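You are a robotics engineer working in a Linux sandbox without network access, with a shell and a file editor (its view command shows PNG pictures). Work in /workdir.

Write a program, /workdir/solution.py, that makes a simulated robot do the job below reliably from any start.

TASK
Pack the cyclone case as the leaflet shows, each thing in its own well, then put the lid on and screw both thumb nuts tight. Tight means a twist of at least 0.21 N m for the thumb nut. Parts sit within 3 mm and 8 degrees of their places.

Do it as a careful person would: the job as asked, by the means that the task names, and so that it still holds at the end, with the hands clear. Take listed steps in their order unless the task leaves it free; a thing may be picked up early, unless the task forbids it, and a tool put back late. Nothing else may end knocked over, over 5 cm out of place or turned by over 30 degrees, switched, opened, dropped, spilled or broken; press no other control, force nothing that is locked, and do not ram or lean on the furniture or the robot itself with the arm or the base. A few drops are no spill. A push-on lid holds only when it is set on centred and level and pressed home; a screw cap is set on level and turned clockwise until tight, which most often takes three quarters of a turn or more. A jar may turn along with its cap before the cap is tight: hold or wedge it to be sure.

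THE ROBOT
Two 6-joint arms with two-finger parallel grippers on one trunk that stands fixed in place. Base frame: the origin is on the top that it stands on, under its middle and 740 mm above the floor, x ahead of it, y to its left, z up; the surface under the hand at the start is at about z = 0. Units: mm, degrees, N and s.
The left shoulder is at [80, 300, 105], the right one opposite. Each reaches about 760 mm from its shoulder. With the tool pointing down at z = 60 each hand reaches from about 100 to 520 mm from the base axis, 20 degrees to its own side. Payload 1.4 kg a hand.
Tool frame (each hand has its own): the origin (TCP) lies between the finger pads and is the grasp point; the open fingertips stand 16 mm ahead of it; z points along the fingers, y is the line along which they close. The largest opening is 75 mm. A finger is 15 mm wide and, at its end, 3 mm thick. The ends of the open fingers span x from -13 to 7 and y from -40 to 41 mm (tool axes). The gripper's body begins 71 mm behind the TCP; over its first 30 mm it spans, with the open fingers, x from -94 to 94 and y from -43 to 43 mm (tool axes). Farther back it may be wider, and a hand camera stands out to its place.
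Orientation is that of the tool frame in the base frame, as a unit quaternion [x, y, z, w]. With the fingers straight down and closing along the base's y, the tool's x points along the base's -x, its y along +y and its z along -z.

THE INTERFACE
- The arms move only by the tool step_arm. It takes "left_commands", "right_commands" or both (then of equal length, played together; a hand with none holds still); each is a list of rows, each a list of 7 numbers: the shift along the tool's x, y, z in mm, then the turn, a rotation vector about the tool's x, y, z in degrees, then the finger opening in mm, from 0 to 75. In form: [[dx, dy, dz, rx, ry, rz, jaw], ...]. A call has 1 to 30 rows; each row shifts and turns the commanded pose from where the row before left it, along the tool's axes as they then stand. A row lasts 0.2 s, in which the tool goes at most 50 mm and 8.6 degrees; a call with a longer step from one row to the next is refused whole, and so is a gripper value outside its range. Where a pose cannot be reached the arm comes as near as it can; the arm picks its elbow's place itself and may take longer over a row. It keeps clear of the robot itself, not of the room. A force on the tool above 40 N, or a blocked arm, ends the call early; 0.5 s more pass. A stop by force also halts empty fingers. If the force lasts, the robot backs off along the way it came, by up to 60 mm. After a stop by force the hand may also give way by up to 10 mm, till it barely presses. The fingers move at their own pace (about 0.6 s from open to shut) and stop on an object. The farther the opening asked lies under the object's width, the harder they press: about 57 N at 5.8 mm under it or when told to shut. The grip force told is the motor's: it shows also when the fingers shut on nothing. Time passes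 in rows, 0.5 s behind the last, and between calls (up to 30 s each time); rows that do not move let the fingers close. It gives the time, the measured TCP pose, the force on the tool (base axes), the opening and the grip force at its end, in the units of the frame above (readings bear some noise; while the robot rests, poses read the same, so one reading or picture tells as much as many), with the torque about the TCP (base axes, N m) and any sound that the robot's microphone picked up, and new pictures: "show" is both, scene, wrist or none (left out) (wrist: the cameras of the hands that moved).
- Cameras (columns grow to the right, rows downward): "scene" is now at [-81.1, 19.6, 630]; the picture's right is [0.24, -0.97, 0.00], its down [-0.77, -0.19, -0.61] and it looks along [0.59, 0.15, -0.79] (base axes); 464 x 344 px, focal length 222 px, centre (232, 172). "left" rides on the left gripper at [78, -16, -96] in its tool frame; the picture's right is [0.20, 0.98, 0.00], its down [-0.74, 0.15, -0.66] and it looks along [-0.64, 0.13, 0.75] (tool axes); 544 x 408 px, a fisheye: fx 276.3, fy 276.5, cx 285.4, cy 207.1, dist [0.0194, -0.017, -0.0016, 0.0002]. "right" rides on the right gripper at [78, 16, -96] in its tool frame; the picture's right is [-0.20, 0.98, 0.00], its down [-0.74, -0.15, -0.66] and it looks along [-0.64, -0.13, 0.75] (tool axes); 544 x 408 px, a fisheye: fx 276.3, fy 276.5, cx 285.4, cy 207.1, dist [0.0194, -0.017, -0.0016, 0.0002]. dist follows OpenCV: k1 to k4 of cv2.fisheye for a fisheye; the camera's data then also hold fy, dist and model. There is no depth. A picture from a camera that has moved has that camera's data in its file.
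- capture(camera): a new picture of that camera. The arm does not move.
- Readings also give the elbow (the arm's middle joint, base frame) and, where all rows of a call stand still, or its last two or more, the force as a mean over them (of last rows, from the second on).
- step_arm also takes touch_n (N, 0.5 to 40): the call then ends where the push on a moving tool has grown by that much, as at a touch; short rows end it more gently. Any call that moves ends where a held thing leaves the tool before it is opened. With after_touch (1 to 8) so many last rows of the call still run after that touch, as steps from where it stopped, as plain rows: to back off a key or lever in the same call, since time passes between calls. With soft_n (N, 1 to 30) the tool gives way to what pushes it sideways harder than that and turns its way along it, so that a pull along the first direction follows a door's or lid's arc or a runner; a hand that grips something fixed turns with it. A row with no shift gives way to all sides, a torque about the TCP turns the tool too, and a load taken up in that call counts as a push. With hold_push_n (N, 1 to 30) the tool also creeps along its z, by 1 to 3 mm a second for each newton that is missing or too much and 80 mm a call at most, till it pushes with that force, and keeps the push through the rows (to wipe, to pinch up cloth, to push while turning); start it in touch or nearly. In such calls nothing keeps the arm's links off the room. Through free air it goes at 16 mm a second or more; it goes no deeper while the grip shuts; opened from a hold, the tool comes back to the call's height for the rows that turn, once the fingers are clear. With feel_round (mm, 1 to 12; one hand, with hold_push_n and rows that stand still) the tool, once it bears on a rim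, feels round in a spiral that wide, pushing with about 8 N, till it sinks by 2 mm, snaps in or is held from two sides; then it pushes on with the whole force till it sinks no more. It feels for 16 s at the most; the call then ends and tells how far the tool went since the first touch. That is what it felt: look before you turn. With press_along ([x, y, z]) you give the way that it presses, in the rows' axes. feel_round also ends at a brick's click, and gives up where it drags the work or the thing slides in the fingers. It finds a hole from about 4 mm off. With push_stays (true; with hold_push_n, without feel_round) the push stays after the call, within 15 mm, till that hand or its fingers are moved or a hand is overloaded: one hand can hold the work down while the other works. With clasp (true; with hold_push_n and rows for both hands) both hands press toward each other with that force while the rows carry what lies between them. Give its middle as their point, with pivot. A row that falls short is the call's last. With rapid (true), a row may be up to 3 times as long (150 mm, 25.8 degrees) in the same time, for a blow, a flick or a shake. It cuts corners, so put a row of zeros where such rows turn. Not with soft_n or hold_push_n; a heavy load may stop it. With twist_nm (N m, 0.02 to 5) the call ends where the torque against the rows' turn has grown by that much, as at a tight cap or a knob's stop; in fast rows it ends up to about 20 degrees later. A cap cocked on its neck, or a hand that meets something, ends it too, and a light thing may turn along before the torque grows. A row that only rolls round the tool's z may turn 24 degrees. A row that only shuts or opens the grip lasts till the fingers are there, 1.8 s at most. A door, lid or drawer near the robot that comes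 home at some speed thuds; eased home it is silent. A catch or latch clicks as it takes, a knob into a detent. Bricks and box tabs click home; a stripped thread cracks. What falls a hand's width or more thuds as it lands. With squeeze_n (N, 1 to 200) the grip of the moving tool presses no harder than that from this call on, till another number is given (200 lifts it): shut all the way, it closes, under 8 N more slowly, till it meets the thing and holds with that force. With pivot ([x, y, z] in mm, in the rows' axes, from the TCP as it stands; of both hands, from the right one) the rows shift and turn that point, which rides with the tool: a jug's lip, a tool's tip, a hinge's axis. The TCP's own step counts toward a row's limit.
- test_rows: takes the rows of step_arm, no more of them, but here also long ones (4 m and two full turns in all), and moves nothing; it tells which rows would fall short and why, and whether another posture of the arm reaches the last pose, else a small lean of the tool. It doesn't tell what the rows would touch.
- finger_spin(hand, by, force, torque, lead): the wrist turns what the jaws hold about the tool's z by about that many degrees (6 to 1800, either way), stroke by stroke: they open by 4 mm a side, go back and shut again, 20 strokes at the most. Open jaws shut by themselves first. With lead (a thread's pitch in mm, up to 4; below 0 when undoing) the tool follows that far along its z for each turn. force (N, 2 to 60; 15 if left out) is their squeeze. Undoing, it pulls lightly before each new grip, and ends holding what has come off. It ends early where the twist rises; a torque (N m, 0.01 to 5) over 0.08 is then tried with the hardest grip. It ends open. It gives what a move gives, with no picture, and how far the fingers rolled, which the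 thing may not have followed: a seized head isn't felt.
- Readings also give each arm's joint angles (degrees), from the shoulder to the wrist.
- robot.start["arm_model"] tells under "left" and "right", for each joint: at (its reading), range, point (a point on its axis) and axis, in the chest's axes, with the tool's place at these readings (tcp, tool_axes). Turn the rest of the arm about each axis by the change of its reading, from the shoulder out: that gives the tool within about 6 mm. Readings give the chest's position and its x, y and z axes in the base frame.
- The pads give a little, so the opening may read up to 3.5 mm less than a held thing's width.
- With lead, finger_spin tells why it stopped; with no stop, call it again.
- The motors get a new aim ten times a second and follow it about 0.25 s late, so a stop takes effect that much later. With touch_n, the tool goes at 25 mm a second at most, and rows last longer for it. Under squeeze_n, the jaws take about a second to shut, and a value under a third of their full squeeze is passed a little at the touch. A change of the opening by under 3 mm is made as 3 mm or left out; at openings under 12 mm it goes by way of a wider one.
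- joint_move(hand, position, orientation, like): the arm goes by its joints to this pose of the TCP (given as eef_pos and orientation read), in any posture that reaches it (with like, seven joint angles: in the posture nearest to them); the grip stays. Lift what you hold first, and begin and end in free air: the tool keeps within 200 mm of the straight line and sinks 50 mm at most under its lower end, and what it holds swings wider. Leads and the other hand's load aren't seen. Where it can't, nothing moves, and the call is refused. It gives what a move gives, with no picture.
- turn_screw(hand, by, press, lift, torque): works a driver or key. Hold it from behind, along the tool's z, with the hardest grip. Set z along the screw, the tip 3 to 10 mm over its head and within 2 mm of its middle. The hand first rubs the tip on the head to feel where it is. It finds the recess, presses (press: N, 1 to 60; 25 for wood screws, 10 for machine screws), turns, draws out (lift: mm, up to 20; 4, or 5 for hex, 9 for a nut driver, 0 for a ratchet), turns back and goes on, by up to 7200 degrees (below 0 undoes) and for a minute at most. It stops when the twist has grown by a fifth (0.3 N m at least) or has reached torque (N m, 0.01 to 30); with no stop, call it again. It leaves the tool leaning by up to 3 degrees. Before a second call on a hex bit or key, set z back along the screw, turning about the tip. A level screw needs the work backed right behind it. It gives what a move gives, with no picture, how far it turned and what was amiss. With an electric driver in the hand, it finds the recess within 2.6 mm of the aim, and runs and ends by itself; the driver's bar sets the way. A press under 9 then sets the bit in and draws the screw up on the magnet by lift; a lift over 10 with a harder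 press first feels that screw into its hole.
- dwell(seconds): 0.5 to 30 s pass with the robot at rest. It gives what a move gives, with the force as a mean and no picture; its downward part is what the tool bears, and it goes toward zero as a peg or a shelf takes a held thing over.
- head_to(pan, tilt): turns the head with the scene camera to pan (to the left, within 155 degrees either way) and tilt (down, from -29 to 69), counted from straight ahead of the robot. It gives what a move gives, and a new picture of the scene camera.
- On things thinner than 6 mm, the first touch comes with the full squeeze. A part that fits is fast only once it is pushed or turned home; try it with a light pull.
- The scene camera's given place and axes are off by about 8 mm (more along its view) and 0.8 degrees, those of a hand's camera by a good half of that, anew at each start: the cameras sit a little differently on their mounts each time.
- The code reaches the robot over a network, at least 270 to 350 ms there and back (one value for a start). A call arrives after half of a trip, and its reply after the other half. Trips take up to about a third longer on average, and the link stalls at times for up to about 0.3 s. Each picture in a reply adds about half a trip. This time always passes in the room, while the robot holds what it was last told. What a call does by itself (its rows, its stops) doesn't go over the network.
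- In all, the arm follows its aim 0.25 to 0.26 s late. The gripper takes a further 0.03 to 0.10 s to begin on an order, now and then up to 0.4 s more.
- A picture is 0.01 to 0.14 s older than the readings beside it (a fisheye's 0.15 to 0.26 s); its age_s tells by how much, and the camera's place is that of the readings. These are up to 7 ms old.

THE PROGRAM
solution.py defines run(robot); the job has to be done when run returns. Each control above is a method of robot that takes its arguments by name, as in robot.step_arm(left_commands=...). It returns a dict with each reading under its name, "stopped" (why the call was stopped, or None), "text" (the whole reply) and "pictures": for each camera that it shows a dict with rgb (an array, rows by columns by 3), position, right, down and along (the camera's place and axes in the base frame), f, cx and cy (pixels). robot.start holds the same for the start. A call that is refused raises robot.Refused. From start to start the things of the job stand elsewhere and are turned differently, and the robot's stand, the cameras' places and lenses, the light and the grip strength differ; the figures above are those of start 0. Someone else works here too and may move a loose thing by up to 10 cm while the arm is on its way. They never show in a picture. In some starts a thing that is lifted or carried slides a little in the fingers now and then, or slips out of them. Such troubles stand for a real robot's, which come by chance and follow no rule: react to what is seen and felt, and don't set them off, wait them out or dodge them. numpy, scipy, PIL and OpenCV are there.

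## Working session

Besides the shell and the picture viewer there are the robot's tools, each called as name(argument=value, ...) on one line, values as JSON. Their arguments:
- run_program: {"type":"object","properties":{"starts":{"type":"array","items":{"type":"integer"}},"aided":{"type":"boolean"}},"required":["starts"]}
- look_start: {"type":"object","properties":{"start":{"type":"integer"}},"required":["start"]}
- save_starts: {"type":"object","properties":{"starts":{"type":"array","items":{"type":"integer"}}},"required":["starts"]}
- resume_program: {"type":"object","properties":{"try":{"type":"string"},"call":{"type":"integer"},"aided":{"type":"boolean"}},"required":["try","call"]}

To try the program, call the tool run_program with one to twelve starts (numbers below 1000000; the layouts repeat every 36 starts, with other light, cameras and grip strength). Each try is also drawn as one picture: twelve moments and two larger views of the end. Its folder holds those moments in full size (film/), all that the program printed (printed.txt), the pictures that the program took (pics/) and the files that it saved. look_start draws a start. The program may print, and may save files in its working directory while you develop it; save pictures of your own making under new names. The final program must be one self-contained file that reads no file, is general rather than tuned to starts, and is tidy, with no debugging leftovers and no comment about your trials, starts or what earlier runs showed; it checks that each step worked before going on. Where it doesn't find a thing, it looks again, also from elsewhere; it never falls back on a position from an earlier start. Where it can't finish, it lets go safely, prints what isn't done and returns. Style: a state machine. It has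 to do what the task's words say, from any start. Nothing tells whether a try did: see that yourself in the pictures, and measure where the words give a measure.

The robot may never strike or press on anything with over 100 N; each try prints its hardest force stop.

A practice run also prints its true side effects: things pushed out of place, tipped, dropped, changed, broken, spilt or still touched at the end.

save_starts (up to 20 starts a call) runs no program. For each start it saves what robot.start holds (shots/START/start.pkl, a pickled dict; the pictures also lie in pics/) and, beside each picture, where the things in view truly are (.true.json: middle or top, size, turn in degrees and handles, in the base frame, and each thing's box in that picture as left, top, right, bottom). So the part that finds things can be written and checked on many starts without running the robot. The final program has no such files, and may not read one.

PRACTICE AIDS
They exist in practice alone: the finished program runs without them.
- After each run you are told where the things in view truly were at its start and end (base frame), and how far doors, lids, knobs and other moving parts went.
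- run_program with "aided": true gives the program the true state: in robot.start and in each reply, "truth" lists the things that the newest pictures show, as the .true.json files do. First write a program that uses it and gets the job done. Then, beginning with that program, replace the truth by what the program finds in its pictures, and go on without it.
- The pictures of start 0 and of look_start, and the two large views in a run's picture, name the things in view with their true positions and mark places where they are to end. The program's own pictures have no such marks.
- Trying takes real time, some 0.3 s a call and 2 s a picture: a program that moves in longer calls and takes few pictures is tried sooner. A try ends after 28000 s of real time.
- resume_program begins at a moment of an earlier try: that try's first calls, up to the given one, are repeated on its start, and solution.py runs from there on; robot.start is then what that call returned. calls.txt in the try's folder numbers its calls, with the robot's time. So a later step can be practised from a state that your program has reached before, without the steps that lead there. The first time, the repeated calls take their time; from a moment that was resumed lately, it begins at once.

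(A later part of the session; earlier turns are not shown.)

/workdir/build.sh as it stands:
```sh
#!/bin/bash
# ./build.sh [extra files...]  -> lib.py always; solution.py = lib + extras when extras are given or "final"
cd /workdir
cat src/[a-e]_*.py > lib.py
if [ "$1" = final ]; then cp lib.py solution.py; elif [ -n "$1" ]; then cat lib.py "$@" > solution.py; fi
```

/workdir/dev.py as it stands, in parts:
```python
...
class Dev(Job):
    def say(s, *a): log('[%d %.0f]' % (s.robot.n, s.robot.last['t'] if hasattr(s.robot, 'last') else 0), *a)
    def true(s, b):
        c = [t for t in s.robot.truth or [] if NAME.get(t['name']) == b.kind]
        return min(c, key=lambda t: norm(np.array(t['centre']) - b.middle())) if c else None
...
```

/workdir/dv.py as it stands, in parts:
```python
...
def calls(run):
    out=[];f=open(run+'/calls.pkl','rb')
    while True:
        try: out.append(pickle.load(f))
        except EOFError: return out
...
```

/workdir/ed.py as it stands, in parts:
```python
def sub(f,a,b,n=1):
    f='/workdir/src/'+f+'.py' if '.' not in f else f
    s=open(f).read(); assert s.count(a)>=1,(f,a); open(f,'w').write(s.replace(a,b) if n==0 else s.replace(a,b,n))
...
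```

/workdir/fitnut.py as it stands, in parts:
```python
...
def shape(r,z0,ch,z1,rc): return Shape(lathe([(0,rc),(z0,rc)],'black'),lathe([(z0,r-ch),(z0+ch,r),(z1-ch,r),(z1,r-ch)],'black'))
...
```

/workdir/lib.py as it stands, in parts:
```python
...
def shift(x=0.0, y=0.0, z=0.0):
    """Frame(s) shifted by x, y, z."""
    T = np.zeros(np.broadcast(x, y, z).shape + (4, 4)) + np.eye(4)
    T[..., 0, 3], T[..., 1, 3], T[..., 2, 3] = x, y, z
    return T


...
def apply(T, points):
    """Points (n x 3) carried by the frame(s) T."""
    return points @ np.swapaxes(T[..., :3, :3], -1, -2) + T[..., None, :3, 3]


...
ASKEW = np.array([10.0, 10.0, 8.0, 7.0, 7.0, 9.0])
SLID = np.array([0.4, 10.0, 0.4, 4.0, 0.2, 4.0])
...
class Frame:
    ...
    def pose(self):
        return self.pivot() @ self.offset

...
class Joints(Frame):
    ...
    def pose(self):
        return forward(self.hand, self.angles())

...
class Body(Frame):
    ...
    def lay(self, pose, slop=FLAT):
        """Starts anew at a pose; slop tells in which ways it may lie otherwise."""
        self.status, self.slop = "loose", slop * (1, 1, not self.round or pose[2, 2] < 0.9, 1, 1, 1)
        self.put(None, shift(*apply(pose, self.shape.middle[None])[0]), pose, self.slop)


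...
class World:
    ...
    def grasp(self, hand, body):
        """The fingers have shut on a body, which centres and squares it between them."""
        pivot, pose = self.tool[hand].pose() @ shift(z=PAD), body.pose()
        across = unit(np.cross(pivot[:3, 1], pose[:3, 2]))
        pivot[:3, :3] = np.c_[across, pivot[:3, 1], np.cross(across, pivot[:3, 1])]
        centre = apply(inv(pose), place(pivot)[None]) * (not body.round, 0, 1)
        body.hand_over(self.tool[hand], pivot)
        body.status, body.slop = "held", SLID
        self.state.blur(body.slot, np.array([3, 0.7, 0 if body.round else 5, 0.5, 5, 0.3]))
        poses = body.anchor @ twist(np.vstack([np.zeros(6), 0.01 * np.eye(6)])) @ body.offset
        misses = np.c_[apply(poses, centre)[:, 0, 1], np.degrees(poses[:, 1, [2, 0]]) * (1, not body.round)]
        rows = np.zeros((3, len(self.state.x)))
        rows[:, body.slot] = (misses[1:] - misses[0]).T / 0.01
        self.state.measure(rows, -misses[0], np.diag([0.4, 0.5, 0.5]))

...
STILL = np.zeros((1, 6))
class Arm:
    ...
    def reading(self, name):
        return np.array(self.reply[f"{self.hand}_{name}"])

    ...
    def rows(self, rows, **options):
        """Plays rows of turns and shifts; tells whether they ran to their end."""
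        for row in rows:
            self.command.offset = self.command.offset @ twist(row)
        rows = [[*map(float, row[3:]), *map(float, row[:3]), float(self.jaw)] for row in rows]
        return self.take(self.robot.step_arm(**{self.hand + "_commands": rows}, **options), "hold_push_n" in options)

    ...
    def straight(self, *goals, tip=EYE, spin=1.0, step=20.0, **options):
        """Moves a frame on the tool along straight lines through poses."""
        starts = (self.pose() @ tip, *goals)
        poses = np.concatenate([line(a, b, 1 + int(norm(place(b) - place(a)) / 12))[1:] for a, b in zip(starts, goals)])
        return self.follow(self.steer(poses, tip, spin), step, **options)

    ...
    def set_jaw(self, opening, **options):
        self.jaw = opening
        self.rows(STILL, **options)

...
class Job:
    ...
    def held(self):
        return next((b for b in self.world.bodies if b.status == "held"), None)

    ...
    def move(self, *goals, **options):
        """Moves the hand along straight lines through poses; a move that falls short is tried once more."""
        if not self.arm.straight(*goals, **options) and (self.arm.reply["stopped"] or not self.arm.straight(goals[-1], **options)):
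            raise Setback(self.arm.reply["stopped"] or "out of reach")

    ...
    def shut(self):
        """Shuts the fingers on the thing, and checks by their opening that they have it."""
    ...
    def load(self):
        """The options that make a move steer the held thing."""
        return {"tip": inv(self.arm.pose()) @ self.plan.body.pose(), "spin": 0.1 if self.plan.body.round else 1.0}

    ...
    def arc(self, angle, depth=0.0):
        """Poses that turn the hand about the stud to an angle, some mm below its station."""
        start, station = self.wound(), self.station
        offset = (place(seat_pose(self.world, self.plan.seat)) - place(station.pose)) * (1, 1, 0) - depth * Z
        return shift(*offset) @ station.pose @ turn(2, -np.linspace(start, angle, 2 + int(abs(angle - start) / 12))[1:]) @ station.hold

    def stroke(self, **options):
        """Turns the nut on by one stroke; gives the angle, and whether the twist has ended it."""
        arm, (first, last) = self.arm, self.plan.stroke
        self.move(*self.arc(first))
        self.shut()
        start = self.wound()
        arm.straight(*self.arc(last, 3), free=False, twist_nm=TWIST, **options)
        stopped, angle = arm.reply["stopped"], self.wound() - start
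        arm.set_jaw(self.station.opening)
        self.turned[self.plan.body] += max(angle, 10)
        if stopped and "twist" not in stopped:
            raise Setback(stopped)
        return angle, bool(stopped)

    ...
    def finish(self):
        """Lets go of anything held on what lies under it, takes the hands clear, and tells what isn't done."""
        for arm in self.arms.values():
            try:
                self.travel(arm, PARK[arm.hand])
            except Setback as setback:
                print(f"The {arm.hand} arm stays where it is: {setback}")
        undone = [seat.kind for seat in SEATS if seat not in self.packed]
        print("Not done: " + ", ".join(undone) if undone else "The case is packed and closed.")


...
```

View /workdir/v/o.png

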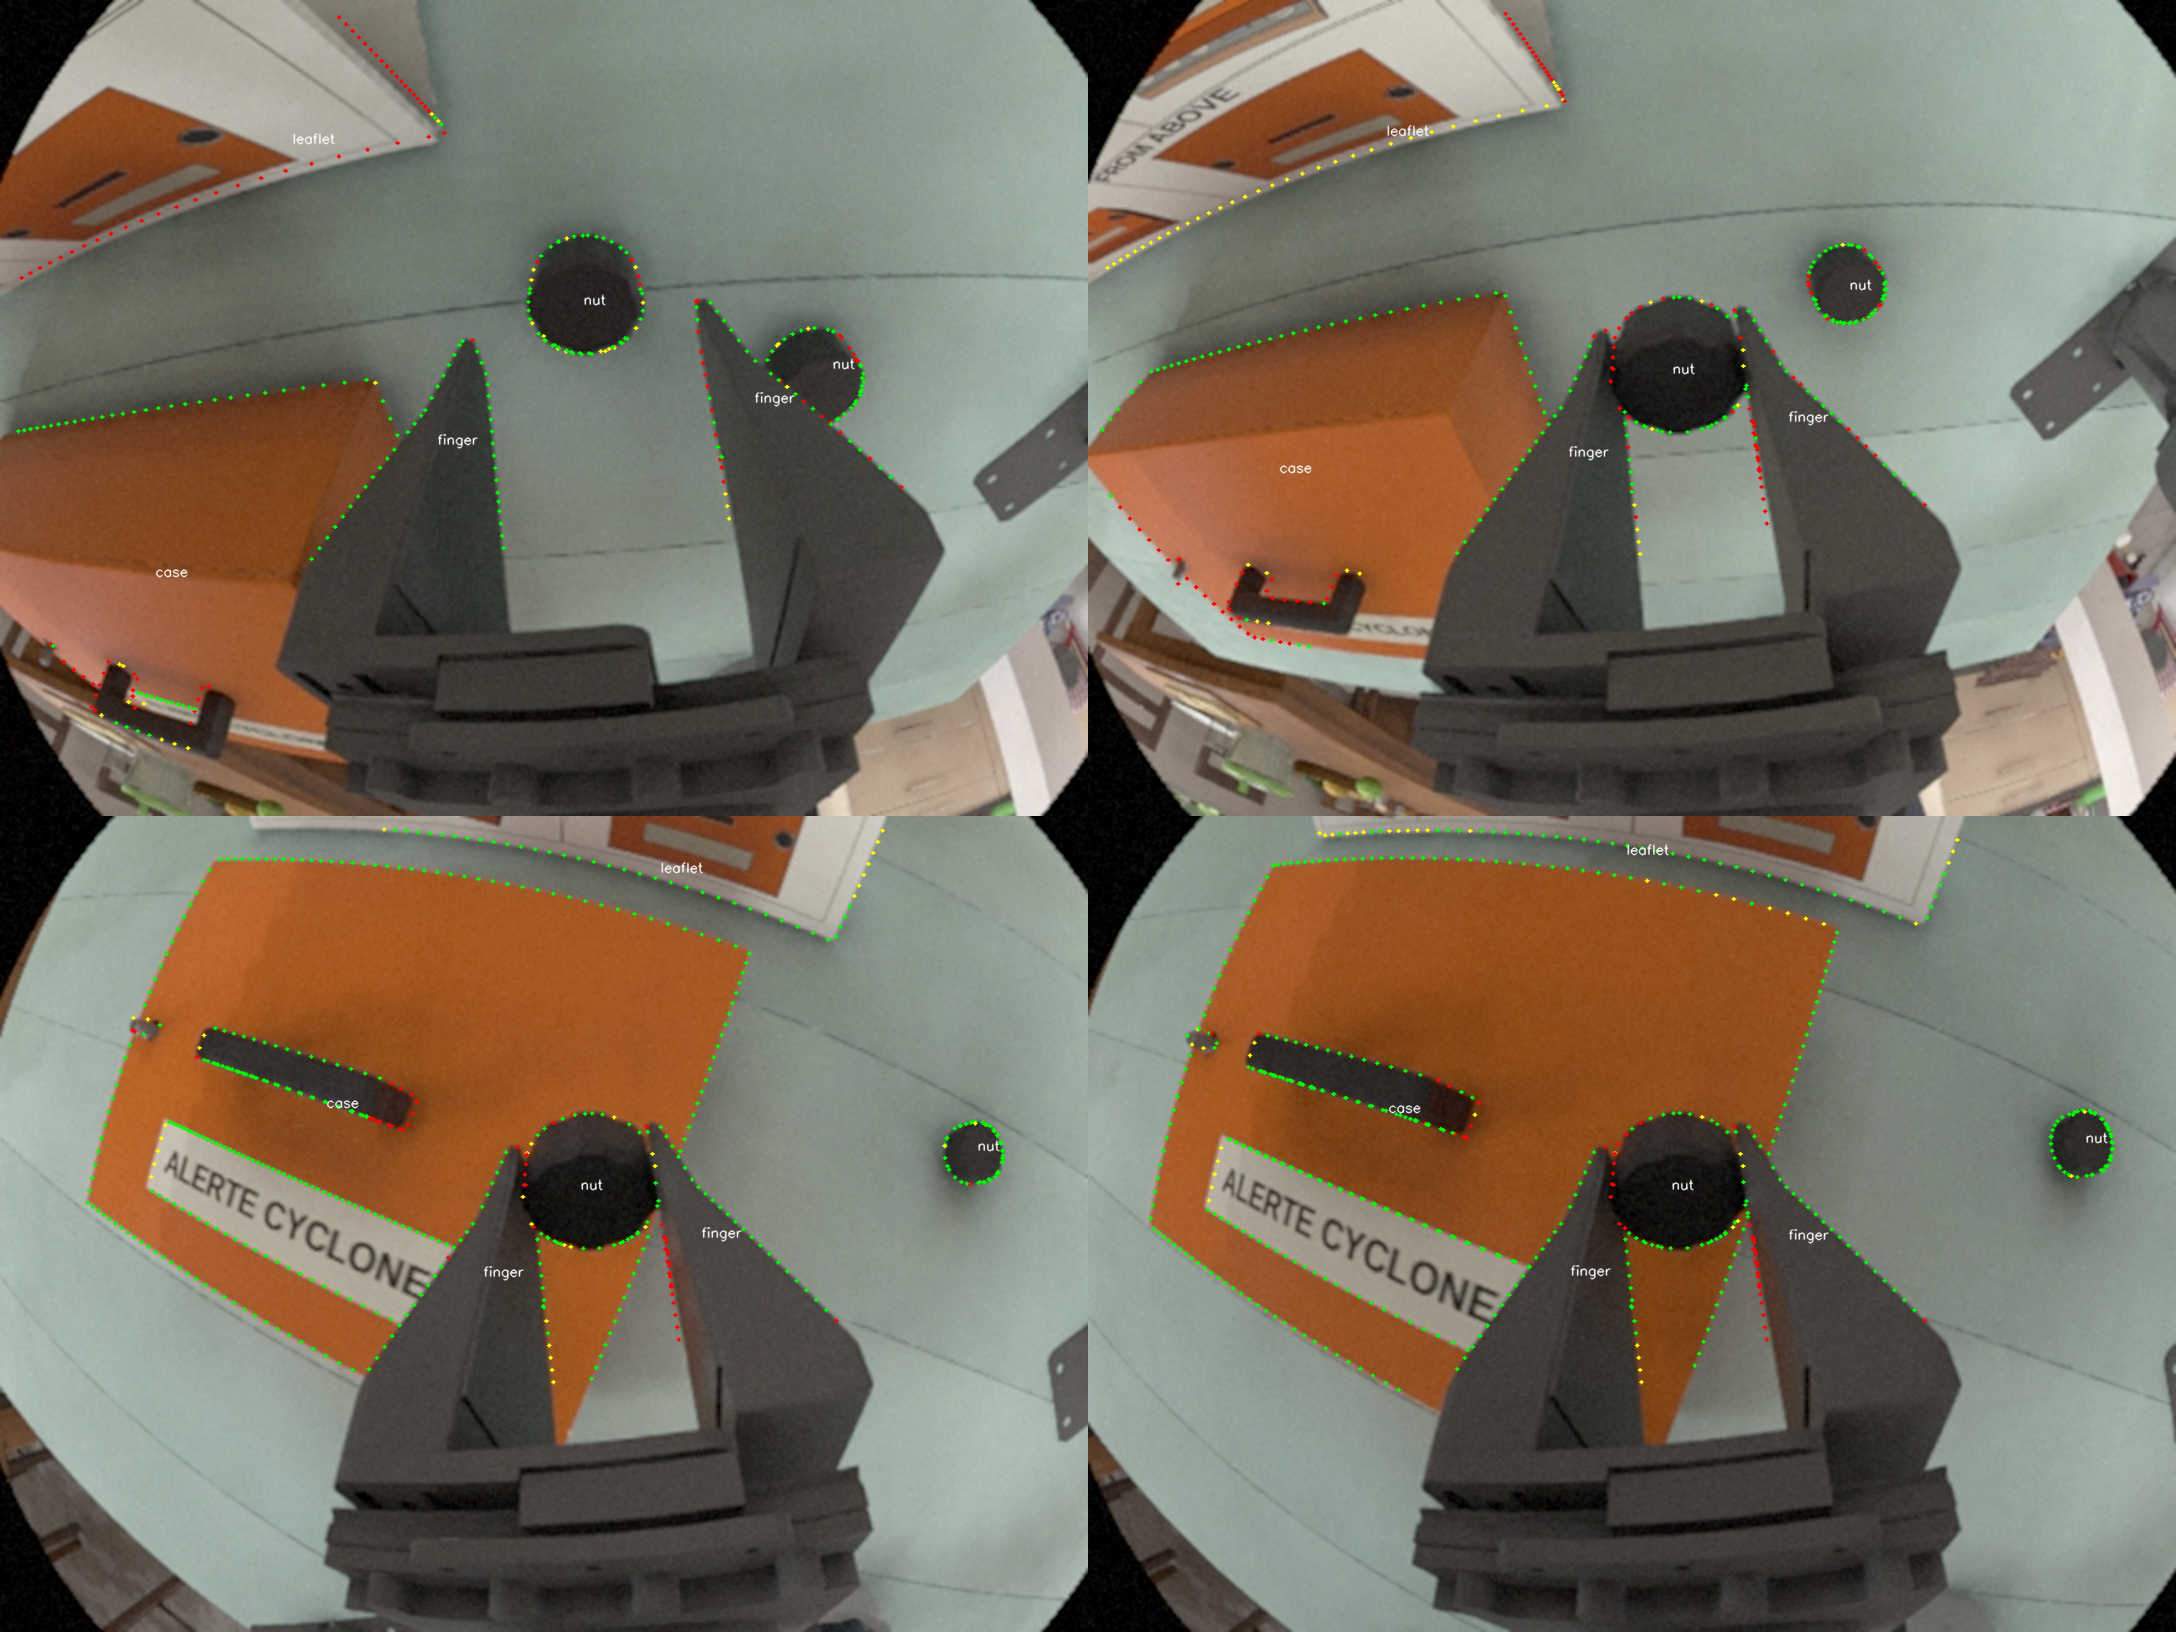

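```bash
cd /workdir && cat > t1.py <<'E'
import dv,numpy as np
C=dv.calls('runs/022_start2')
for i,(n,k,r) in enumerate(C):
    if i+416>=626 and n=='step_arm':
        h='left' if 'left_commands' in k else 'right'
        t=[x for x in r.get('truth') or [] if x['name']=='thumb nut']
        if 'twist_nm' in k or 'squeeze_n' in k or C[i-1][1].get('twist_nm'):
            print(i+416,h,len(k[h+'_commands']),{a:b for a,b in k.items() if 'commands' not in a},r[h+'_moment'],r[h+'_contact_force'],r[h+'_joint angles'][-1],r[h+'_width'],r[h+'_finger_force'],[(x['yaw'],x['foot_top_z']) for x in t],r.get('sound'))
print(C[633-416][2]['text'][:900])
E
python t1.py | cut -c1-900
```

```text
626 right 1 {} [0.07, 0.03, 0.08] [1.2, 0.1, 1.2] 108.8 53.8 0.0 [(78.0, [88.0, 110.0]), (49.0, [88.0, 110.0])] None
628 right 1 {'squeeze_n': 30} [0.09, 0.01, -0.08] [1.3, 0.8, 0.6] 31.6 30.6 26.3 [(78.0, [88.0, 110.0]), (49.0, [88.0, 110.0])] None
629 right 13 {'twist_nm': 0.35} [-0.06, -0.05, 0.13] [2.9, 2.0, 3.1] 108.9 30.6 31.0 [(-2.0, [88.0, 110.0]), (49.0, [88.0, 110.0])] None
630 right 1 {} [0.01, 0.01, 0.05] [2.4, 1.9, 2.5] 109.4 53.6 0.0 [(-2.0, [88.0, 110.0]), (49.0, [88.0, 110.0])] None
632 right 1 {'squeeze_n': 30} [0.08, 0.13, -0.05] [3.0, 1.4, 1.3] 32.0 30.5 31.0 [(-2.0, [88.0, 110.0]), (49.0, [88.0, 110.0])] None
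633 right 13 {'twist_nm': 0.35} [0.19, -0.06, -0.1] [0.0, -0.4, -1.2] 66.9 30.5 30.3 [(-35.0, [88.0, 110.0]), (49.0, [88.0, 110.0])] None
634 right 1 {} [0.03, -0.03, -0.07] [-1.4, -1.6, -0.5] 66.8 53.5 0.1 [(-35.0, [88.0, 110.0]), (49.0, [88.0, 110.0])] None
646 left 1 {'squeeze_n': 30} [0.24, 0.04, -0.05] [2.8, -3.8, 2.0] 67.2 30.9 30.4 [(-35.0, [88.0, 110.0]), (49.0, [88.0, 110.0])] None
647 left 13 {'twist_nm': 0.35} [-0.12, 0.03, -0.13] [3.4, -1.9, 2.2] 48.0 30.5 28.7 [(-36.0, [88.0, 110.0]), (49.0, [88.0, 110.0])] None
648 left 1 {} [-0.01, 0.02, -0.07] [1.8, -2.1, 1.4] 48.8 53.5 0.0 [(-36.0, [88.0, 110.0]), (49.0, [88.0, 110.0])] None
659 left 1 {'squeeze_n': 30} [0.01, 0.13, -0.08] [4.9, -6.0, 3.3] 67.5 31.0 30.6 [(-36.0, [88.0, 110.0]), (49.0, [88.0, 110.0])] None
660 left 13 {'twist_nm': 0.35} [0.02, 0.07, -0.16] [0.5, -1.3, 1.4] 46.7 30.5 27.6 [(-37.0, [88.0, 110.0]), (49.0, [88.0, 110.0])] None
661 left 1 {} [0.02, -0.01, -0.06] [0.6, 0.8, 0.6] 47.1 53.5 0.1 [(-37.0, [88.0, 110.0]), (49.0, [88.0, 110.0])] None
674 right 1 {'squeeze_n': 30} [-0.12, -0.01, 0.01] [-1.1, -1.1, 0.4] 31.8 30.8 30.4 [(-37.0, [88.0, 110.0]), (49.0, [88.0, 110.0])] None
675 right 13 {'twist_nm': 0.35} [-0.16, -0.08, -0.03] [-3.5, -2.9, -2.9] 34.9 31.0 30.8 [(-37.0, [88.0, 110.0]), (49.0, [88.0, 110.0])] None
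676 right 1 {} [0.0, -0.01, -0.08] [-2.1, -2.1, -1.6] 34.9 53.9 0.1 [(-37.0, [88.0, 110.0]), (49.0, [88.0, 110.0])] None
t: 1325.5
left_eef_pos: [126.0, 492.2, 235.2]
left_orientation: [-0.594, 0.779, 0.112, 0.167]
left_contact_force: [0.5, -0.6, 0.1]
left_moment: [0.04, 0.03, -0.01]
left_width: 23.8
left_finger_force: 0.1
left_joint angles: [-71.9, -20.4, 0.0, 95.5, 81.7, 89.7, 2.8]
left_elbow: [38.0, 230.9, 351.9]
right_eef_pos: [281.5, -2.6, 117.0]
right_orientation: [0.183, 0.983, 0.023, -0.018]
right_contact_force: [0.0, -0.4, -1.2]
right_moment: [0.19, -0.06, -0.1]
right_width: 30.5
right_finger_force: 30.3
right_joint angles: [45.7, 24.2, 0.0, 77.4, 77.3, 86.9, 66.9]
right_elbow: [150.0, -208.0, 346.1]
right joints allow a turn about the tool's z of: [50.0, -190.0]
chest position: [0.1, 0.0, 104.9]
chest axes: [[1.0, 0.0, 0.0], [0.0, 1.0, 0.0], [0.0, 0.0, 1.0]]
head pan, tilt: [1.2, 58.1]
stopped in row 7 (right hand): the torque grew by the amount asked; the commanded pose is now the measured one
```

```bash
cd /workdir && ls runs | tr '\n' ' '; ls shots | tr '\n' ' '; cat tplan.py; cat > t1.py <<'E'
import glob,json,pickle,numpy as np,dv
for d in sorted(glob.glob('runs/*_start3')+glob.glob('runs/*_start39')+glob.glob('runs/*_start75')+glob.glob('runs/*_start111')):
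    try:
        C=dv.calls(d); t=C[0][2].get('truth')
        print(d,[(x['name'][:8],x['centre'],x['yaw']) for x in t[:3]])
    except Exception as e: print(d,e)
E
python t1.py | cut -c1-300
```

```text
004_start2 005_start3 006_start9 007_start3 007_start39 007_start75 008_start111 010_start0 011_start11 011_start15 011_start20 011_start30 011_start4 011_start6 012_start2 013_start2 013_start5 014_start2 015_start2 016_start2 017_start2 018_start2 019_start2 020_start2 021_start2 022_start2 0 10 11 12 13 14 15 16 17 18 19 2 20 21 22 24 25 26 27 28 29 3 30 31 32 33 34 35 4 5 6 7 8 9 from dv import *
import sys,collections
ns=sys.argv[1:] or sorted((n for n in os.listdir('shots') if os.path.exists(f'shots/{n}/start.pkl')),key=int)
for n in ns:
    s=pickle.load(open(f'shots/{n}/start.pkl','rb'));w=World(s);t0=time.time();w.floor=0
    th={(t['name'],tuple(t['centre'])):t for c in('scene','left','right') for t in json.load(open(f'shots/{n}/pics/000_{c}.true.json'))['things']}
    lay_truth(w,th.values());C=w.case.pose();rng=np.random.default_rng(int(n))
    w.add('lid',C@shift(-380,-110)@turn(2,rng.uniform(0,360)))
    for x in(250,330): w.add('nut',C@shift(x,175))
    out=[]
    for step in STEPS:
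        todo=list(step);tries=0
        while todo and tries<12:
            tries+=1;B=[b for b in w.present(*[t.kind for t in todo]) if b.status=='loose']
            if not B: break
            p=plan_step(w,B,todo,collections.Counter())
            if not p: out.append('FAIL:'+','.join(b.kind+str(b.middle()[:2].round()) for b in B));break
            p.body.lay(seat_pose(w,p.seat) if p.seat else p.goal)
            if not p.seat or p.cost>20: out.append('%s%s%d/%d%s'%(p.body.kind[:3],p.pick.hand[0].upper(),between((p.pick.pose@p.pick.hold)[:3,2],-Z).round(),p.cost,'' if p.seat else '*'))
            if p.seat: p.body.status='packed';todo.remove(p.seat)
        if tries==12: out.append('LOOP')
    print(n,'%.0fs'%(time.time()-t0),' '.join(out),flush=True)
runs/005_start3 [Errno 2] No such file or directory: 'runs/005_start3/calls.pkl'
runs/007_start3 [Errno 2] No such file or directory: 'runs/007_start3/calls.pkl'
runs/007_start39 [Errno 2] No such file or directory: 'runs/007_start39/calls.pkl'
runs/007_start75 [Errno 2] No such file or directory: 'runs/007_start75/calls.pkl'
runs/008_start111 [Errno 2] No such file or directory: 'runs/008_start111/calls.pkl'
```

save_starts(starts=[58,94,130])

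```text
shots/58: start.pkl, pics/000_scene.true.json, pics/000_right.true.json, pics/000_left.true.json
shots/94: start.pkl, pics/000_scene.true.json, pics/000_right.true.json, pics/000_left.true.json
shots/130: start.pkl, pics/000_scene.true.json, pics/000_right.true.json, pics/000_left.true.json
```

```bash
cd /workdir && sleep 1; python - <<'E'
import json,glob
for n in (22,58,94,130):
    try:
        th=json.load(open(f'shots/{n}/pics/000_scene.true.json'))['things']
        print(n,[(t['name'][-6:],t['centre'][:2],t['yaw']) for t in th if 'case' in t['name'] or 'candle' in t['name']])
    except Exception as e: print(n,e)
E
```

```text
22 [('e case', [403.0, 120.0], -135.0), ('candle', [776.0, 223.0], 4.0), ('candle', [492.0, 339.0], 118.0), ('candle', [585.0, 305.0], -22.0)]
58 [('e case', [403.0, 120.0], -135.0), ('candle', [776.0, 223.0], 4.0), ('candle', [492.0, 339.0], 118.0), ('candle', [585.0, 305.0], -22.0)]
94 [('e case', [403.0, 120.0], -135.0), ('candle', [776.0, 223.0], 4.0), ('candle', [492.0, 339.0], 118.0), ('candle', [585.0, 305.0], -22.0)]
130 [('e case', [403.0, 120.0], -135.0), ('candle', [776.0, 223.0], 4.0), ('candle', [492.0, 339.0], 118.0), ('candle', [585.0, 305.0], -22.0)]
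```

```bash
cd /workdir && cat ed.py && cat > e1.py <<'E'
from ed import *
sub('e_job','"twist" not in stopped','"torque grew" not in stopped')
sub('c_vision','''        body.status, body.slop = "held", SLID
''','''        body.status, body.slop = "held", SLID * (1, 0.1 if body.kind == "nut" else 1, 1, 1, 1, 1)
''')
sub('c_vision','''        """The fingers have shut on a body, which centres and squares it between them."""''','''        """The fingers have shut on a body, which centres and squares it; a nut's outline won't tell its tilt."""''')
sub('e_job','''        """Lets go of anything held on what lies under it, takes the hands clear, and tells what isn't done."""
''','''        """Lets go of anything held on what lies under it, takes the hands clear, and tells what isn't done."""
        arm, body = self.arm, self.held()
        if body:
            start, low = arm.pose(), apply(body.pose(), body.shape.box)[:, 2].min()
            arm.straight(shift(z=-low) @ start, free=False, touch_n=6)
            arm.set_jaw(min(self.gripped + 14, 75))
            body.lay(body.pose(), ASKEW)
            arm.straight(start)
''')
E
python e1.py && cat > x6.py <<'E'
RESUME=('018',416,'choose')
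STOP_AT=lambda j: j.robot.n>750 or sum(j.setbacks.values())>8
_step=Dev.step
def step(s):
    if not hasattr(s,'turned'): s.turned=Counter()
    if s.state.__name__=='release' and s.plan.seat and s.plan.seat.kind=='nut': s.arm.rows(STILL,show='scene')
    _step(s)
Dev.step=step
_stroke=Dev.stroke
def stroke(s,**k):
    r=_stroke(s,**k)
    if r[1]:
        s.move(*s.arc(s.plan.stroke[0]));s.shut()
        for i in range(9):
            s.arm.rows(np.array([[0,0,1.0,0,0,0],[0]*6,[0]*6]));t=s.true(s.plan.body)
            s.say('      probe',i+1,s.arm.reading('moment'),s.arm.reading('joint angles')[-1],s.arm.reading('width'),t and t['yaw'],s.arm.reply.get('sound'))
            if abs(s.arm.reading('moment')[2])>0.5: break
        s.arm.set_jaw(s.station.opening)
    return r
Dev.stroke=stroke
E
./build.sh spy.py dev.py x6.py && python -c "import solution"
```

```text
def sub(f,a,b,n=1):
    f='/workdir/src/'+f+'.py' if '.' not in f else f
    s=open(f).read(); assert s.count(a)>=1,(f,a); open(f,'w').write(s.replace(a,b) if n==0 else s.replace(a,b,n))
def span(f,a,b,new):
    f='/workdir/src/'+f+'.py' if '.' not in f else f
    s=open(f).read(); i=s.index(a); j=s.index(b,i) if b else len(s); open(f,'w').write(s[:i]+new+s[j:])
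```

resume_program(try="018_start2", call=416, aided=true)

```text
start 2: the program ran to its end; ended at 1486 s after 270 calls; force stops 0; side effects: none; picture: runs/024_start2/film.png
truly, at the start (base frame, mm): cyclone case middle [368.0, 85.0, 51.0], turned -135.0 degrees; large battery middle [230.0, -293.0, 31.0], turned 99.0 degrees; large battery middle [457.0, -19.0, 31.0], turned -28.0 degrees; large battery middle [186.0, 119.0, 31.0], turned 160.0 degrees; large battery middle [144.0, -164.0, 31.0], turned -14.0 degrees; tablet tube middle [339.0, 264.0, 33.0], turned -139.0 degrees; antiseptic flask middle [688.0, 221.0, 33.0], turned -5.0 degrees; pocket radio middle [114.0, 14.0, 31.0], turned -50.0 degrees; pocket torch middle [155.0, 50.0, 15.0], turned -45.0 degrees; flat sardine tin middle [583.0, 183.0, 30.0], turned -136.0 degrees; flat sardine tin middle [230.0, -74.0, 30.0], turned -135.0 degrees; storm candle middle [528.0, 215.0, 29.0], turned -93.0 degrees; storm candle middle [465.0, 282.0, 29.0], turned -24.0 degrees; storm candle middle [403.0, 336.0, 29.0], turned 147.0 degrees; storm matchbox middle [171.0, -45.0, 27.0], turned -127.0 degrees; bandage roll middle [287.0, -89.0, 27.0], turned 44.0 degrees
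truly, at the end (base frame, mm): cyclone case middle [368.0, 84.0, 51.0], turned -135.0 degrees; orange lid middle [368.0, 83.0, 77.0], turned -135.0 degrees; thumb nut middle [453.0, 171.0, 99.0], turned -15.0 degrees; thumb nut middle [304.0, -14.0, 103.0], turned 122.0 degrees; cyclone case leaflet middle [579.0, -90.0, 133.0], turned -136.0 degrees
packed 17 tight dict_values([np.float64(2191.2066537376845)]) setbacks 9 calls 686
```

```bash
cd /workdir && cut -c1-220 runs/024_start2/log.txt | grep -v "screw > screw" | sed 's/np.int64//g' | awk '/^\[46[3-9]|^\[4[7-9]|^\[[5-9]/' | head -190
```

```text
[463 929]    look lid held fit 3.0 243/271 err [-0.4 1.4 -1.2] tilt 9/9
[463 929] watch > fit  cpu 1
[464 931]    lower 57 foot [-1.5 0.2 57.1] tilt 0.4 F [-5 3 -6]
[466 934]    look lid held fit 3.0 239/270 err [-0.7 0.0 -1.1] tilt 0/1
[467 936]    lower 38 foot [-0.7 1.3 39.2] tilt 0.1 F [3 -4 -1]
[467 936] fit > sink  cpu 1
[468 937]    lower 31 foot [-0.4 1.0 33.5] tilt 0.0 F [4 -4 -1]
[470 939]    look lid held fit 3.0 238/270 err [-0.5 0.1 -1.2] tilt 0/0
[470 939] sink > release  cpu 1
[474 945]    look lid loose fit 2.7 58/95 err [-0.5 -0.3 -1.7] tilt 0/0
[474 945] release > choose  cpu 1
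[474 945] choose > approach nut right cost 6 lean 0 open 54 at [307 -160 11] -> (122.0, 0) cpu 1
[478 963]    look nut loose fit 2.9 47/57 err [0.2 0.1 -0.1] tilt 0/0
[479 965]    reach [0.2 -0.6 -0.3 1.2 -0.1 2.4]
[480 966]    look nut loose fit 2.8 42/58 err [0.2 0.1 -0.1] tilt 0/0
[481 967]    reach [0.1 -0.1 0.1 1.3 0.7 1.5]
[481 967] approach > grip  cpu 1
[482 970] grip > lift 30.7 cpu 0
[484 972]    look nut held fit 1.3 22/47 err [-0.2 1.3 0.2] tilt 0/1
[484 972] lift > carry  cpu 0
[486 976]    look nut held fit 2.1 24/48 err [-1.1 0.3 0.8] tilt 1/1
[486 976] carry > fit  cpu 0
[487 978]    lower 109 foot [1.1 -1.1 108.2] tilt 0.1 F [2 3 1]
[488 979]    look nut held fit 2.5 26/46 err [-0.8 0.4 1.2] tilt 0/1
[489 980]    lower 107 foot [0.9 0.2 106.7] tilt 0.3 F [-4 -3 -2]
[490 982]    lower 90 foot [-0.8 -0.0 95.9] tilt 0.8 F [2 5 6]
[490 982] fit > release  cpu 0
[494 987]    look nut loose fit 2.9 29/55 err [1.6 -5.2 -4.6] tilt 38/0
[494 987] SETBACK release Setback("the nut doesn't sit in its seat")
[494 987] release > recover  cpu 0
[497 990]    look nut loose fit 2.8 30/57 err [1.6 -5.4 -4.9] tilt 38/0
[497 990] recover > choose  cpu 0
[497 990] choose > approach nut left cost 9 lean 20 open 54 at [229 -184 11] -> (-122.0, 0) cpu 1
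[501 1009]    look nut loose fit 3.6 52/57 err [0.9 0.6 -0.2] tilt 0/0
[502 1011]    reach [-0.3 -0.1 -0.1 2.7 -1.8 -2.4]
[503 1012]    look nut loose fit 3.5 37/47 err [0.8 0.6 -0.2] tilt 0/0
[505 1014]    reach [-0.2 0.1 -0.0 0.0 -0.7 -0.5]
[505 1014] approach > grip  cpu 0
[506 1016] grip > lift 31.0 cpu 0
[508 1020]    look nut held fit 3.3 33/42 err [-0.3 -1.4 1.3] tilt 1/2
[508 1020] lift > carry  cpu 0
[510 1026]    look nut held fit 3.2 25/35 err [-0.8 -0.3 0.2] tilt 1/2
[510 1026] carry > fit  cpu 0
[511 1028]    lower 109 foot [0.3 0.8 108.0] tilt 0.2 F [3 1 2]
[512 1029]    look nut held fit 2.3 23/34 err [-0.6 -0.5 -0.0] tilt 0/2
[513 1031]    lower 90 foot [0.1 -0.1 95.0] tilt 0.1 F [4 -1 4]
[513 1031] fit > release  cpu 0
[517 1036]    look nut loose fit 2.7 42/50 err [-0.5 -0.4 0.2] tilt 0/0
[517 1036] release > choose  cpu 0
[517 1036] choose > approach nut left cost 24 lean 15 open 54 at [462 166 106] -> (-122.0, 0) cpu 0
[519 1042]    look nut loose fit 3.3 46/53 err [-0.9 -0.6 -0.2] tilt 0/0
[520 1043]    reach [-0.3 -0.1 0.0 -0.1 -0.1 1.2]
[521 1044]    look nut loose fit 3.3 43/49 err [-0.9 -0.7 -0.3] tilt 0/0
[522 1046]    reach [-0.2 -0.3 -0.0 0.2 0.3 -0.1]
[522 1046] approach > screw  cpu 0
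[526 1059]    stroke 160 ((-110), (50)) w 30.7 ([95.0, 117.0], -151.0, 0) case [[368.0, 85.0, 51.0], -135.0] [0.0, -0.24, 0.08] [-7.1, 1.5, 0.3] None None
[530 1074]    stroke 159 ((-110), (50)) w 30.8 ([94.0, 116.0], 49.0, 0) case [[368.0, 85.0, 51.0], -135.0] [-0.11, 0.26, 0.13] [-5.7, 1.8, -0.1] None None
[534 1090]    stroke 159 ((-110), (50)) w 30.6 ([94.0, 116.0], -110.0, 0) case [[368.0, 85.0, 51.0], -135.0] [0.09, 0.01, 0.1] [-8.7, 2.1, 0.0] None None
[538 1105]    stroke 159 ((-110), (50)) w 31.0 ([93.0, 115.0], 92.0, 0) case [[368.0, 85.0, 51.0], -135.0] [0.05, 0.1, 0.05] [-3.7, 0.3, 0.5] None None
[542 1120]    stroke 159 ((-110), (50)) w 30.6 ([93.0, 115.0], -67.0, 0) case [[368.0, 85.0, 51.0], -135.0] [0.04, -0.04, 0.09] [-7.6, 2.5, 0.1] None None
[546 1136]    stroke 159 ((-110), (50)) w 31.0 ([92.0, 114.0], 134.0, 0) case [[368.0, 85.0, 51.0], -135.0] [0.05, -0.1, 0.07] [-0.9, 0.4, 0.8] None None
[550 1151]    stroke 159 ((-110), (50)) w 30.7 ([92.0, 114.0], -25.0, 0) case [[368.0, 85.0, 51.0], -135.0] [0.02, -0.38, 0.09] [-10.9, 2.3, -0.7] None None
[554 1166]    stroke 159 ((-110), (50)) w 31.1 ([91.0, 113.0], 176.0, 0) case [[368.0, 85.0, 51.0], -135.0] [-0.02, -0.11, 0.09] [-7.4, 1.7, 0.3] None None
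[558 1182]    stroke 159 ((-110), (50)) w 30.7 ([91.0, 113.0], 17.0, 0) case [[368.0, 85.0, 51.0], -135.0] [0.02, 0.06, 0.1] [-8.1, 3.2, 0.3] None None
[562 1197]    stroke 160 ((-110), (50)) w 31.0 ([90.0, 112.0], -143.0, 0) case [[368.0, 85.0, 51.0], -135.0] [-0.1, -0.28, 0.1] [-5.0, 0.3, 0.2] None None
[566 1212]    stroke 159 ((-110), (50)) w 30.6 ([89.0, 111.0], 57.0, 0) case [[368.0, 85.0, 51.0], -135.0] [0.09, -0.02, 0.08] [-6.6, 1.8, -0.2] None None
[570 1228]    stroke 159 ((-110), (50)) w 30.9 ([89.0, 111.0], -103.0, 0) case [[368.0, 85.0, 51.0], -135.0] [-0.04, -0.28, 0.09] [-8.5, 2.9, 0.5] None None
[574 1243]    stroke 159 ((-110), (50)) w 30.8 ([88.0, 110.0], 98.0, 0) case [[368.0, 85.0, 51.0], -135.0] [0.06, -0.34, 0.06] [-7.1, 2.3, 0.2] None None
[578 1258]    stroke 110 ((-110), (50)) w 30.7 ([88.0, 110.0], -11.0, 0) case [[368.0, 85.0, 51.0], -135.0] [0.12, -0.08, -0.05] [3.1, -1.4, 2.3] stopped in row 18 (left hand): the torque grew by the amou
[581 1266]       probe 1 [-0.11 -0.22  0.04] 86.7 30.5 -11.0 None
[582 1268]       probe 2 [ 0.01 -0.14  0.22] 86.5 30.5 -11.0 None
[583 1269]       probe 3 [-0.16 -0.04  0.25] 86.1 30.5 -11.0 None
[584 1270]       probe 4 [ 0.   -0.1   0.34] 85.5 30.5 -12.0 None
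[585 1272]       probe 5 [-0.15 -0.16  0.26] 84.6 30.5 -12.0 None
[586 1273]       probe 6 [-0.14 -0.18  0.32] 83.6 30.5 -12.0 None
[587 1275]       probe 7 [-0.03 -0.15  0.32] 82.5 30.5 -13.0 None
[588 1276]       probe 8 [-0.11 -0.11  0.33] 81.7 30.5 -13.0 None
[589 1278]       probe 9 [-0.12 -0.08  0.28] 80.7 30.6 -13.0 None
[590 1280] screw > tighten  cpu 0
[594 1286]    stroke 2 ((-110), (50)) w 30.7 ([88.0, 110.0], -13.0, 0) case [[368.0, 85.0, 51.0], -135.0] [0.09, 0.11, -0.04] [-2.1, 0.7, 0.0] stopped in row 3 (left hand): the torque grew by the amount a
[597 1290]       probe 1 [-0.11 -0.32  0.07] 86.3 30.7 -13.0 None
[598 1292]       probe 2 [-0.07 -0.29  0.24] 86.2 30.7 -13.0 None
[599 1293]       probe 3 [-0.05 -0.27  0.29] 85.5 30.7 -13.0 None
[600 1295]       probe 4 [-0.04 -0.09  0.31] 85.0 30.7 -14.0 None
[601 1296]       probe 5 [-0.12 -0.33  0.29] 83.9 30.7 -14.0 None
[602 1298]       probe 6 [0.1  0.09 0.34] 82.7 30.7 -14.0 None
[603 1299]       probe 7 [0.1  0.05 0.37] 81.8 30.7 -14.0 None
[604 1301]       probe 8 [-0.12 -0.13  0.32] 81.1 30.7 -15.0 None
[605 1302]       probe 9 [-0.09 -0.28  0.35] 80.3 30.7 -15.0 None
[609 1310]    look nut loose fit 3.2 44/51 err [-0.8 -1.2 -0.3] tilt 1/0
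[609 1310] tighten > choose  cpu 0
[609 1310] choose > approach nut left cost 19 lean 11 open 46 at [281 -1 101] -> (122.0, 0) cpu 0
[611 1315]    look nut loose fit 3.4 47/58 err [-0.3 -0.9 -0.1] tilt 3/0
[611 1315] approach > choose  cpu 0
[611 1315] choose > approach nut right cost 19 lean 0 open 54 at [285 -2 106] -> (122.0, 0) cpu 1
[615 1331]    look nut loose fit 3.3 22/52 err [-1.2 -6.2 -5.6] tilt 41/0
[615 1331] approach > choose  cpu 0
[615 1331] choose > approach nut right cost 17 lean 46 open 54 at [282 2 101] -> (122.0, 0) cpu 0
[617 1336]    look nut loose fit 2.1 8/47 err [-1.1 -4.5 -3.9] tilt 40/0
[617 1336] SETBACK approach Setback("the nut doesn't show clearly")
[617 1336] approach > recover  cpu 0
[620 1340]    look nut loose fit 1.8 7/49 err [-1.2 -4.1 -3.7] tilt 40/0
[620 1340] recover > choose  cpu 0
[620 1340] choose > approach nut right cost 20 lean 35 open 46 at [283 0 102] -> (122.0, 0) cpu 0
[622 1349]    look nut loose fit 3.4 38/57 err [-1.2 -2.8 -3.4] tilt 38/0
[623 1351]    reach [0.1 -0.4 -0.1 0.3 -0.1 -0.2]
[624 1352]    look nut loose fit 3.3 39/56 err [-1.2 -2.4 -3.3] tilt 37/0
[625 1353]    reach [-0.0 -0.2 -0.1 0.1 -0.8 -2.1]
[625 1353] approach > grip  cpu 1
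[626 1355] grip > lift 32.5 cpu 0
[628 1358]    look nut held fit 3.3 29/47 err [-1.4 -2.3 -1.1] tilt 36/9
[628 1358] lift > carry  cpu 0
[631 1368]    look nut held fit 3.0 28/49 err [-1.1 -1.1 -1.5] tilt 1/37
[631 1368] carry > fit  cpu 0
[632 1370]    lower 109 foot [2.8 -0.2 108.5] tilt 0.2 F [-2 -3 -2]
[633 1371]    look nut held fit 3.0 27/49 err [-1.6 0.3 -0.8] tilt 0/37
[635 1374]    lower 107 foot [0.4 0.1 107.3] tilt 0.2 F [-5 -6 -4]
[636 1375]    lower 90 foot [-2.1 -0.0 103.1] tilt 1.7 F [2 4 10]
[637 1376]    lower 109 foot [0.7 0.3 106.7] tilt 0.1 F [-3 -5 -3]
[638 1377]    look nut held fit 3.1 23/47 err [-1.6 -0.5 -1.3] tilt 0/37
[639 1379]    lower 90 foot [-1.2 -0.7 102.5] tilt 1.3 F [2 3 10]
[640 1380]    lower 109 foot [0.7 -0.3 107.0] tilt 0.5 F [1 2 0]
[641 1381]    look nut held fit 3.1 24/48 err [-1.1 -0.7 -2.1] tilt 1/37
[642 1383]    lower 90 foot [-2.2 -0.5 102.5] tilt 1.6 F [2 4 7]
[644 1401]    lower 109 foot [0.6 1.8 102.0] tilt 0.5 F [-1 -1 2]
[645 1402]    look nut held fit 3.0 20/46 err [-0.9 -0.6 -2.0] tilt 0/36
[647 1405]    lower 107 foot [9.1 0.1 104.1] tilt 2.4 F [2 1 -0]
[648 1406]    lower 90 foot [8.5 1.4 100.2] tilt 0.8 F [-1 0 6]
[649 1407]    lower 109 foot [8.5 2.4 101.6] tilt 2.8 F [-5 -6 -3]
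[650 1408]    look nut held fit 3.0 27/48 err [-0.9 -0.8 -1.2] tilt 3/38
[652 1411]    lower 107 foot [3.0 0.0 105.1] tilt 1.1 F [3 4 1]
[653 1412]    lower 90 foot [5.9 0.1 100.2] tilt 0.2 F [3 5 7]
[654 1413]    lower 109 foot [6.0 1.6 104.8] tilt 1.4 F [-4 -6 -3]
[655 1414]    look nut held fit 2.9 26/49 err [-1.6 -0.6 -0.9] tilt 1/37
[657 1417]    lower 107 foot [0.9 0.3 106.5] tilt 0.3 F [-1 1 -1]
[658 1418]    lower 90 foot [0.3 -1.3 103.5] tilt 1.6 F [2 4 10]
[659 1435] SETBACK fit Setback("the nut doesn't go into its seat")
[659 1435] fit > recover  cpu 2
[661 1438]    look nut held fit 3.3 23/41 err [-1.4 -1.8 -2.9] tilt 8/35
[661 1438] recover > carry  cpu 0
[663 1445]    look nut held fit 3.4 27/42 err [-1.0 -2.9 -1.9] tilt 3/37
[663 1445] carry > set_down  cpu 0
[665 1449] set_down > release  cpu 0
[668 1453]    look nut loose fit 2.6 29/56 err [-0.2 -4.3 -3.6] tilt 0/43
[668 1453] release > choose  cpu 0
[668 1453] choose > approach nut right cost 24 lean 0 open 54 at [116 -100 11] -> (122.0, 0) cpu 1
[670 1459]    look nut loose fit 2.3 44/59 err [0.2 -4.5 -3.7] tilt 0/43
[671 1461]    reach [0.1 -0.2 0.3 2.1 1.2 -0.4]
[672 1462]    look nut loose fit 2.6 28/55 err [0.5 -4.9 -3.8] tilt 0/43
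[674 1465]    reach [0.2 -0.1 0.1 1.2 1.8 0.5]
[674 1465] approach > grip  cpu 0
[675 1467] grip > lift 31.0 cpu 0
[677 1470]    look nut held fit 1.7 4/55 err [2.2 -3.9 -6.7] tilt 0/55
[677 1470] lift > carry  cpu 0
[679 1476]    look nut held fit 2.3 2/51 err [-3.3 -2.6 -6.6] tilt 1/54
[679 1476] carry > fit  cpu 0
[680 1478]    lower 109 foot [0.1 -0.2 109.2] tilt 0.1 F [0 1 2]
[681 1479]    look nut held fit 2.1 2/51 err [-3.1 -2.3 -6.8] tilt 0/55
[682 1481]    lower 90 foot [-3.5 -0.3 94.9] tilt 0.9 F [3 4 6]
[682 1481] fit > release  cpu 0
[686 1486]    look nut lost fit -1.9 1/56 err [7.2 -24.0 3.0] tilt 0/84 -nut
[686 1486] SETBACK release Setback("the nut doesn't sit in its seat")
[686 1486] release > recover  cpu 0
```

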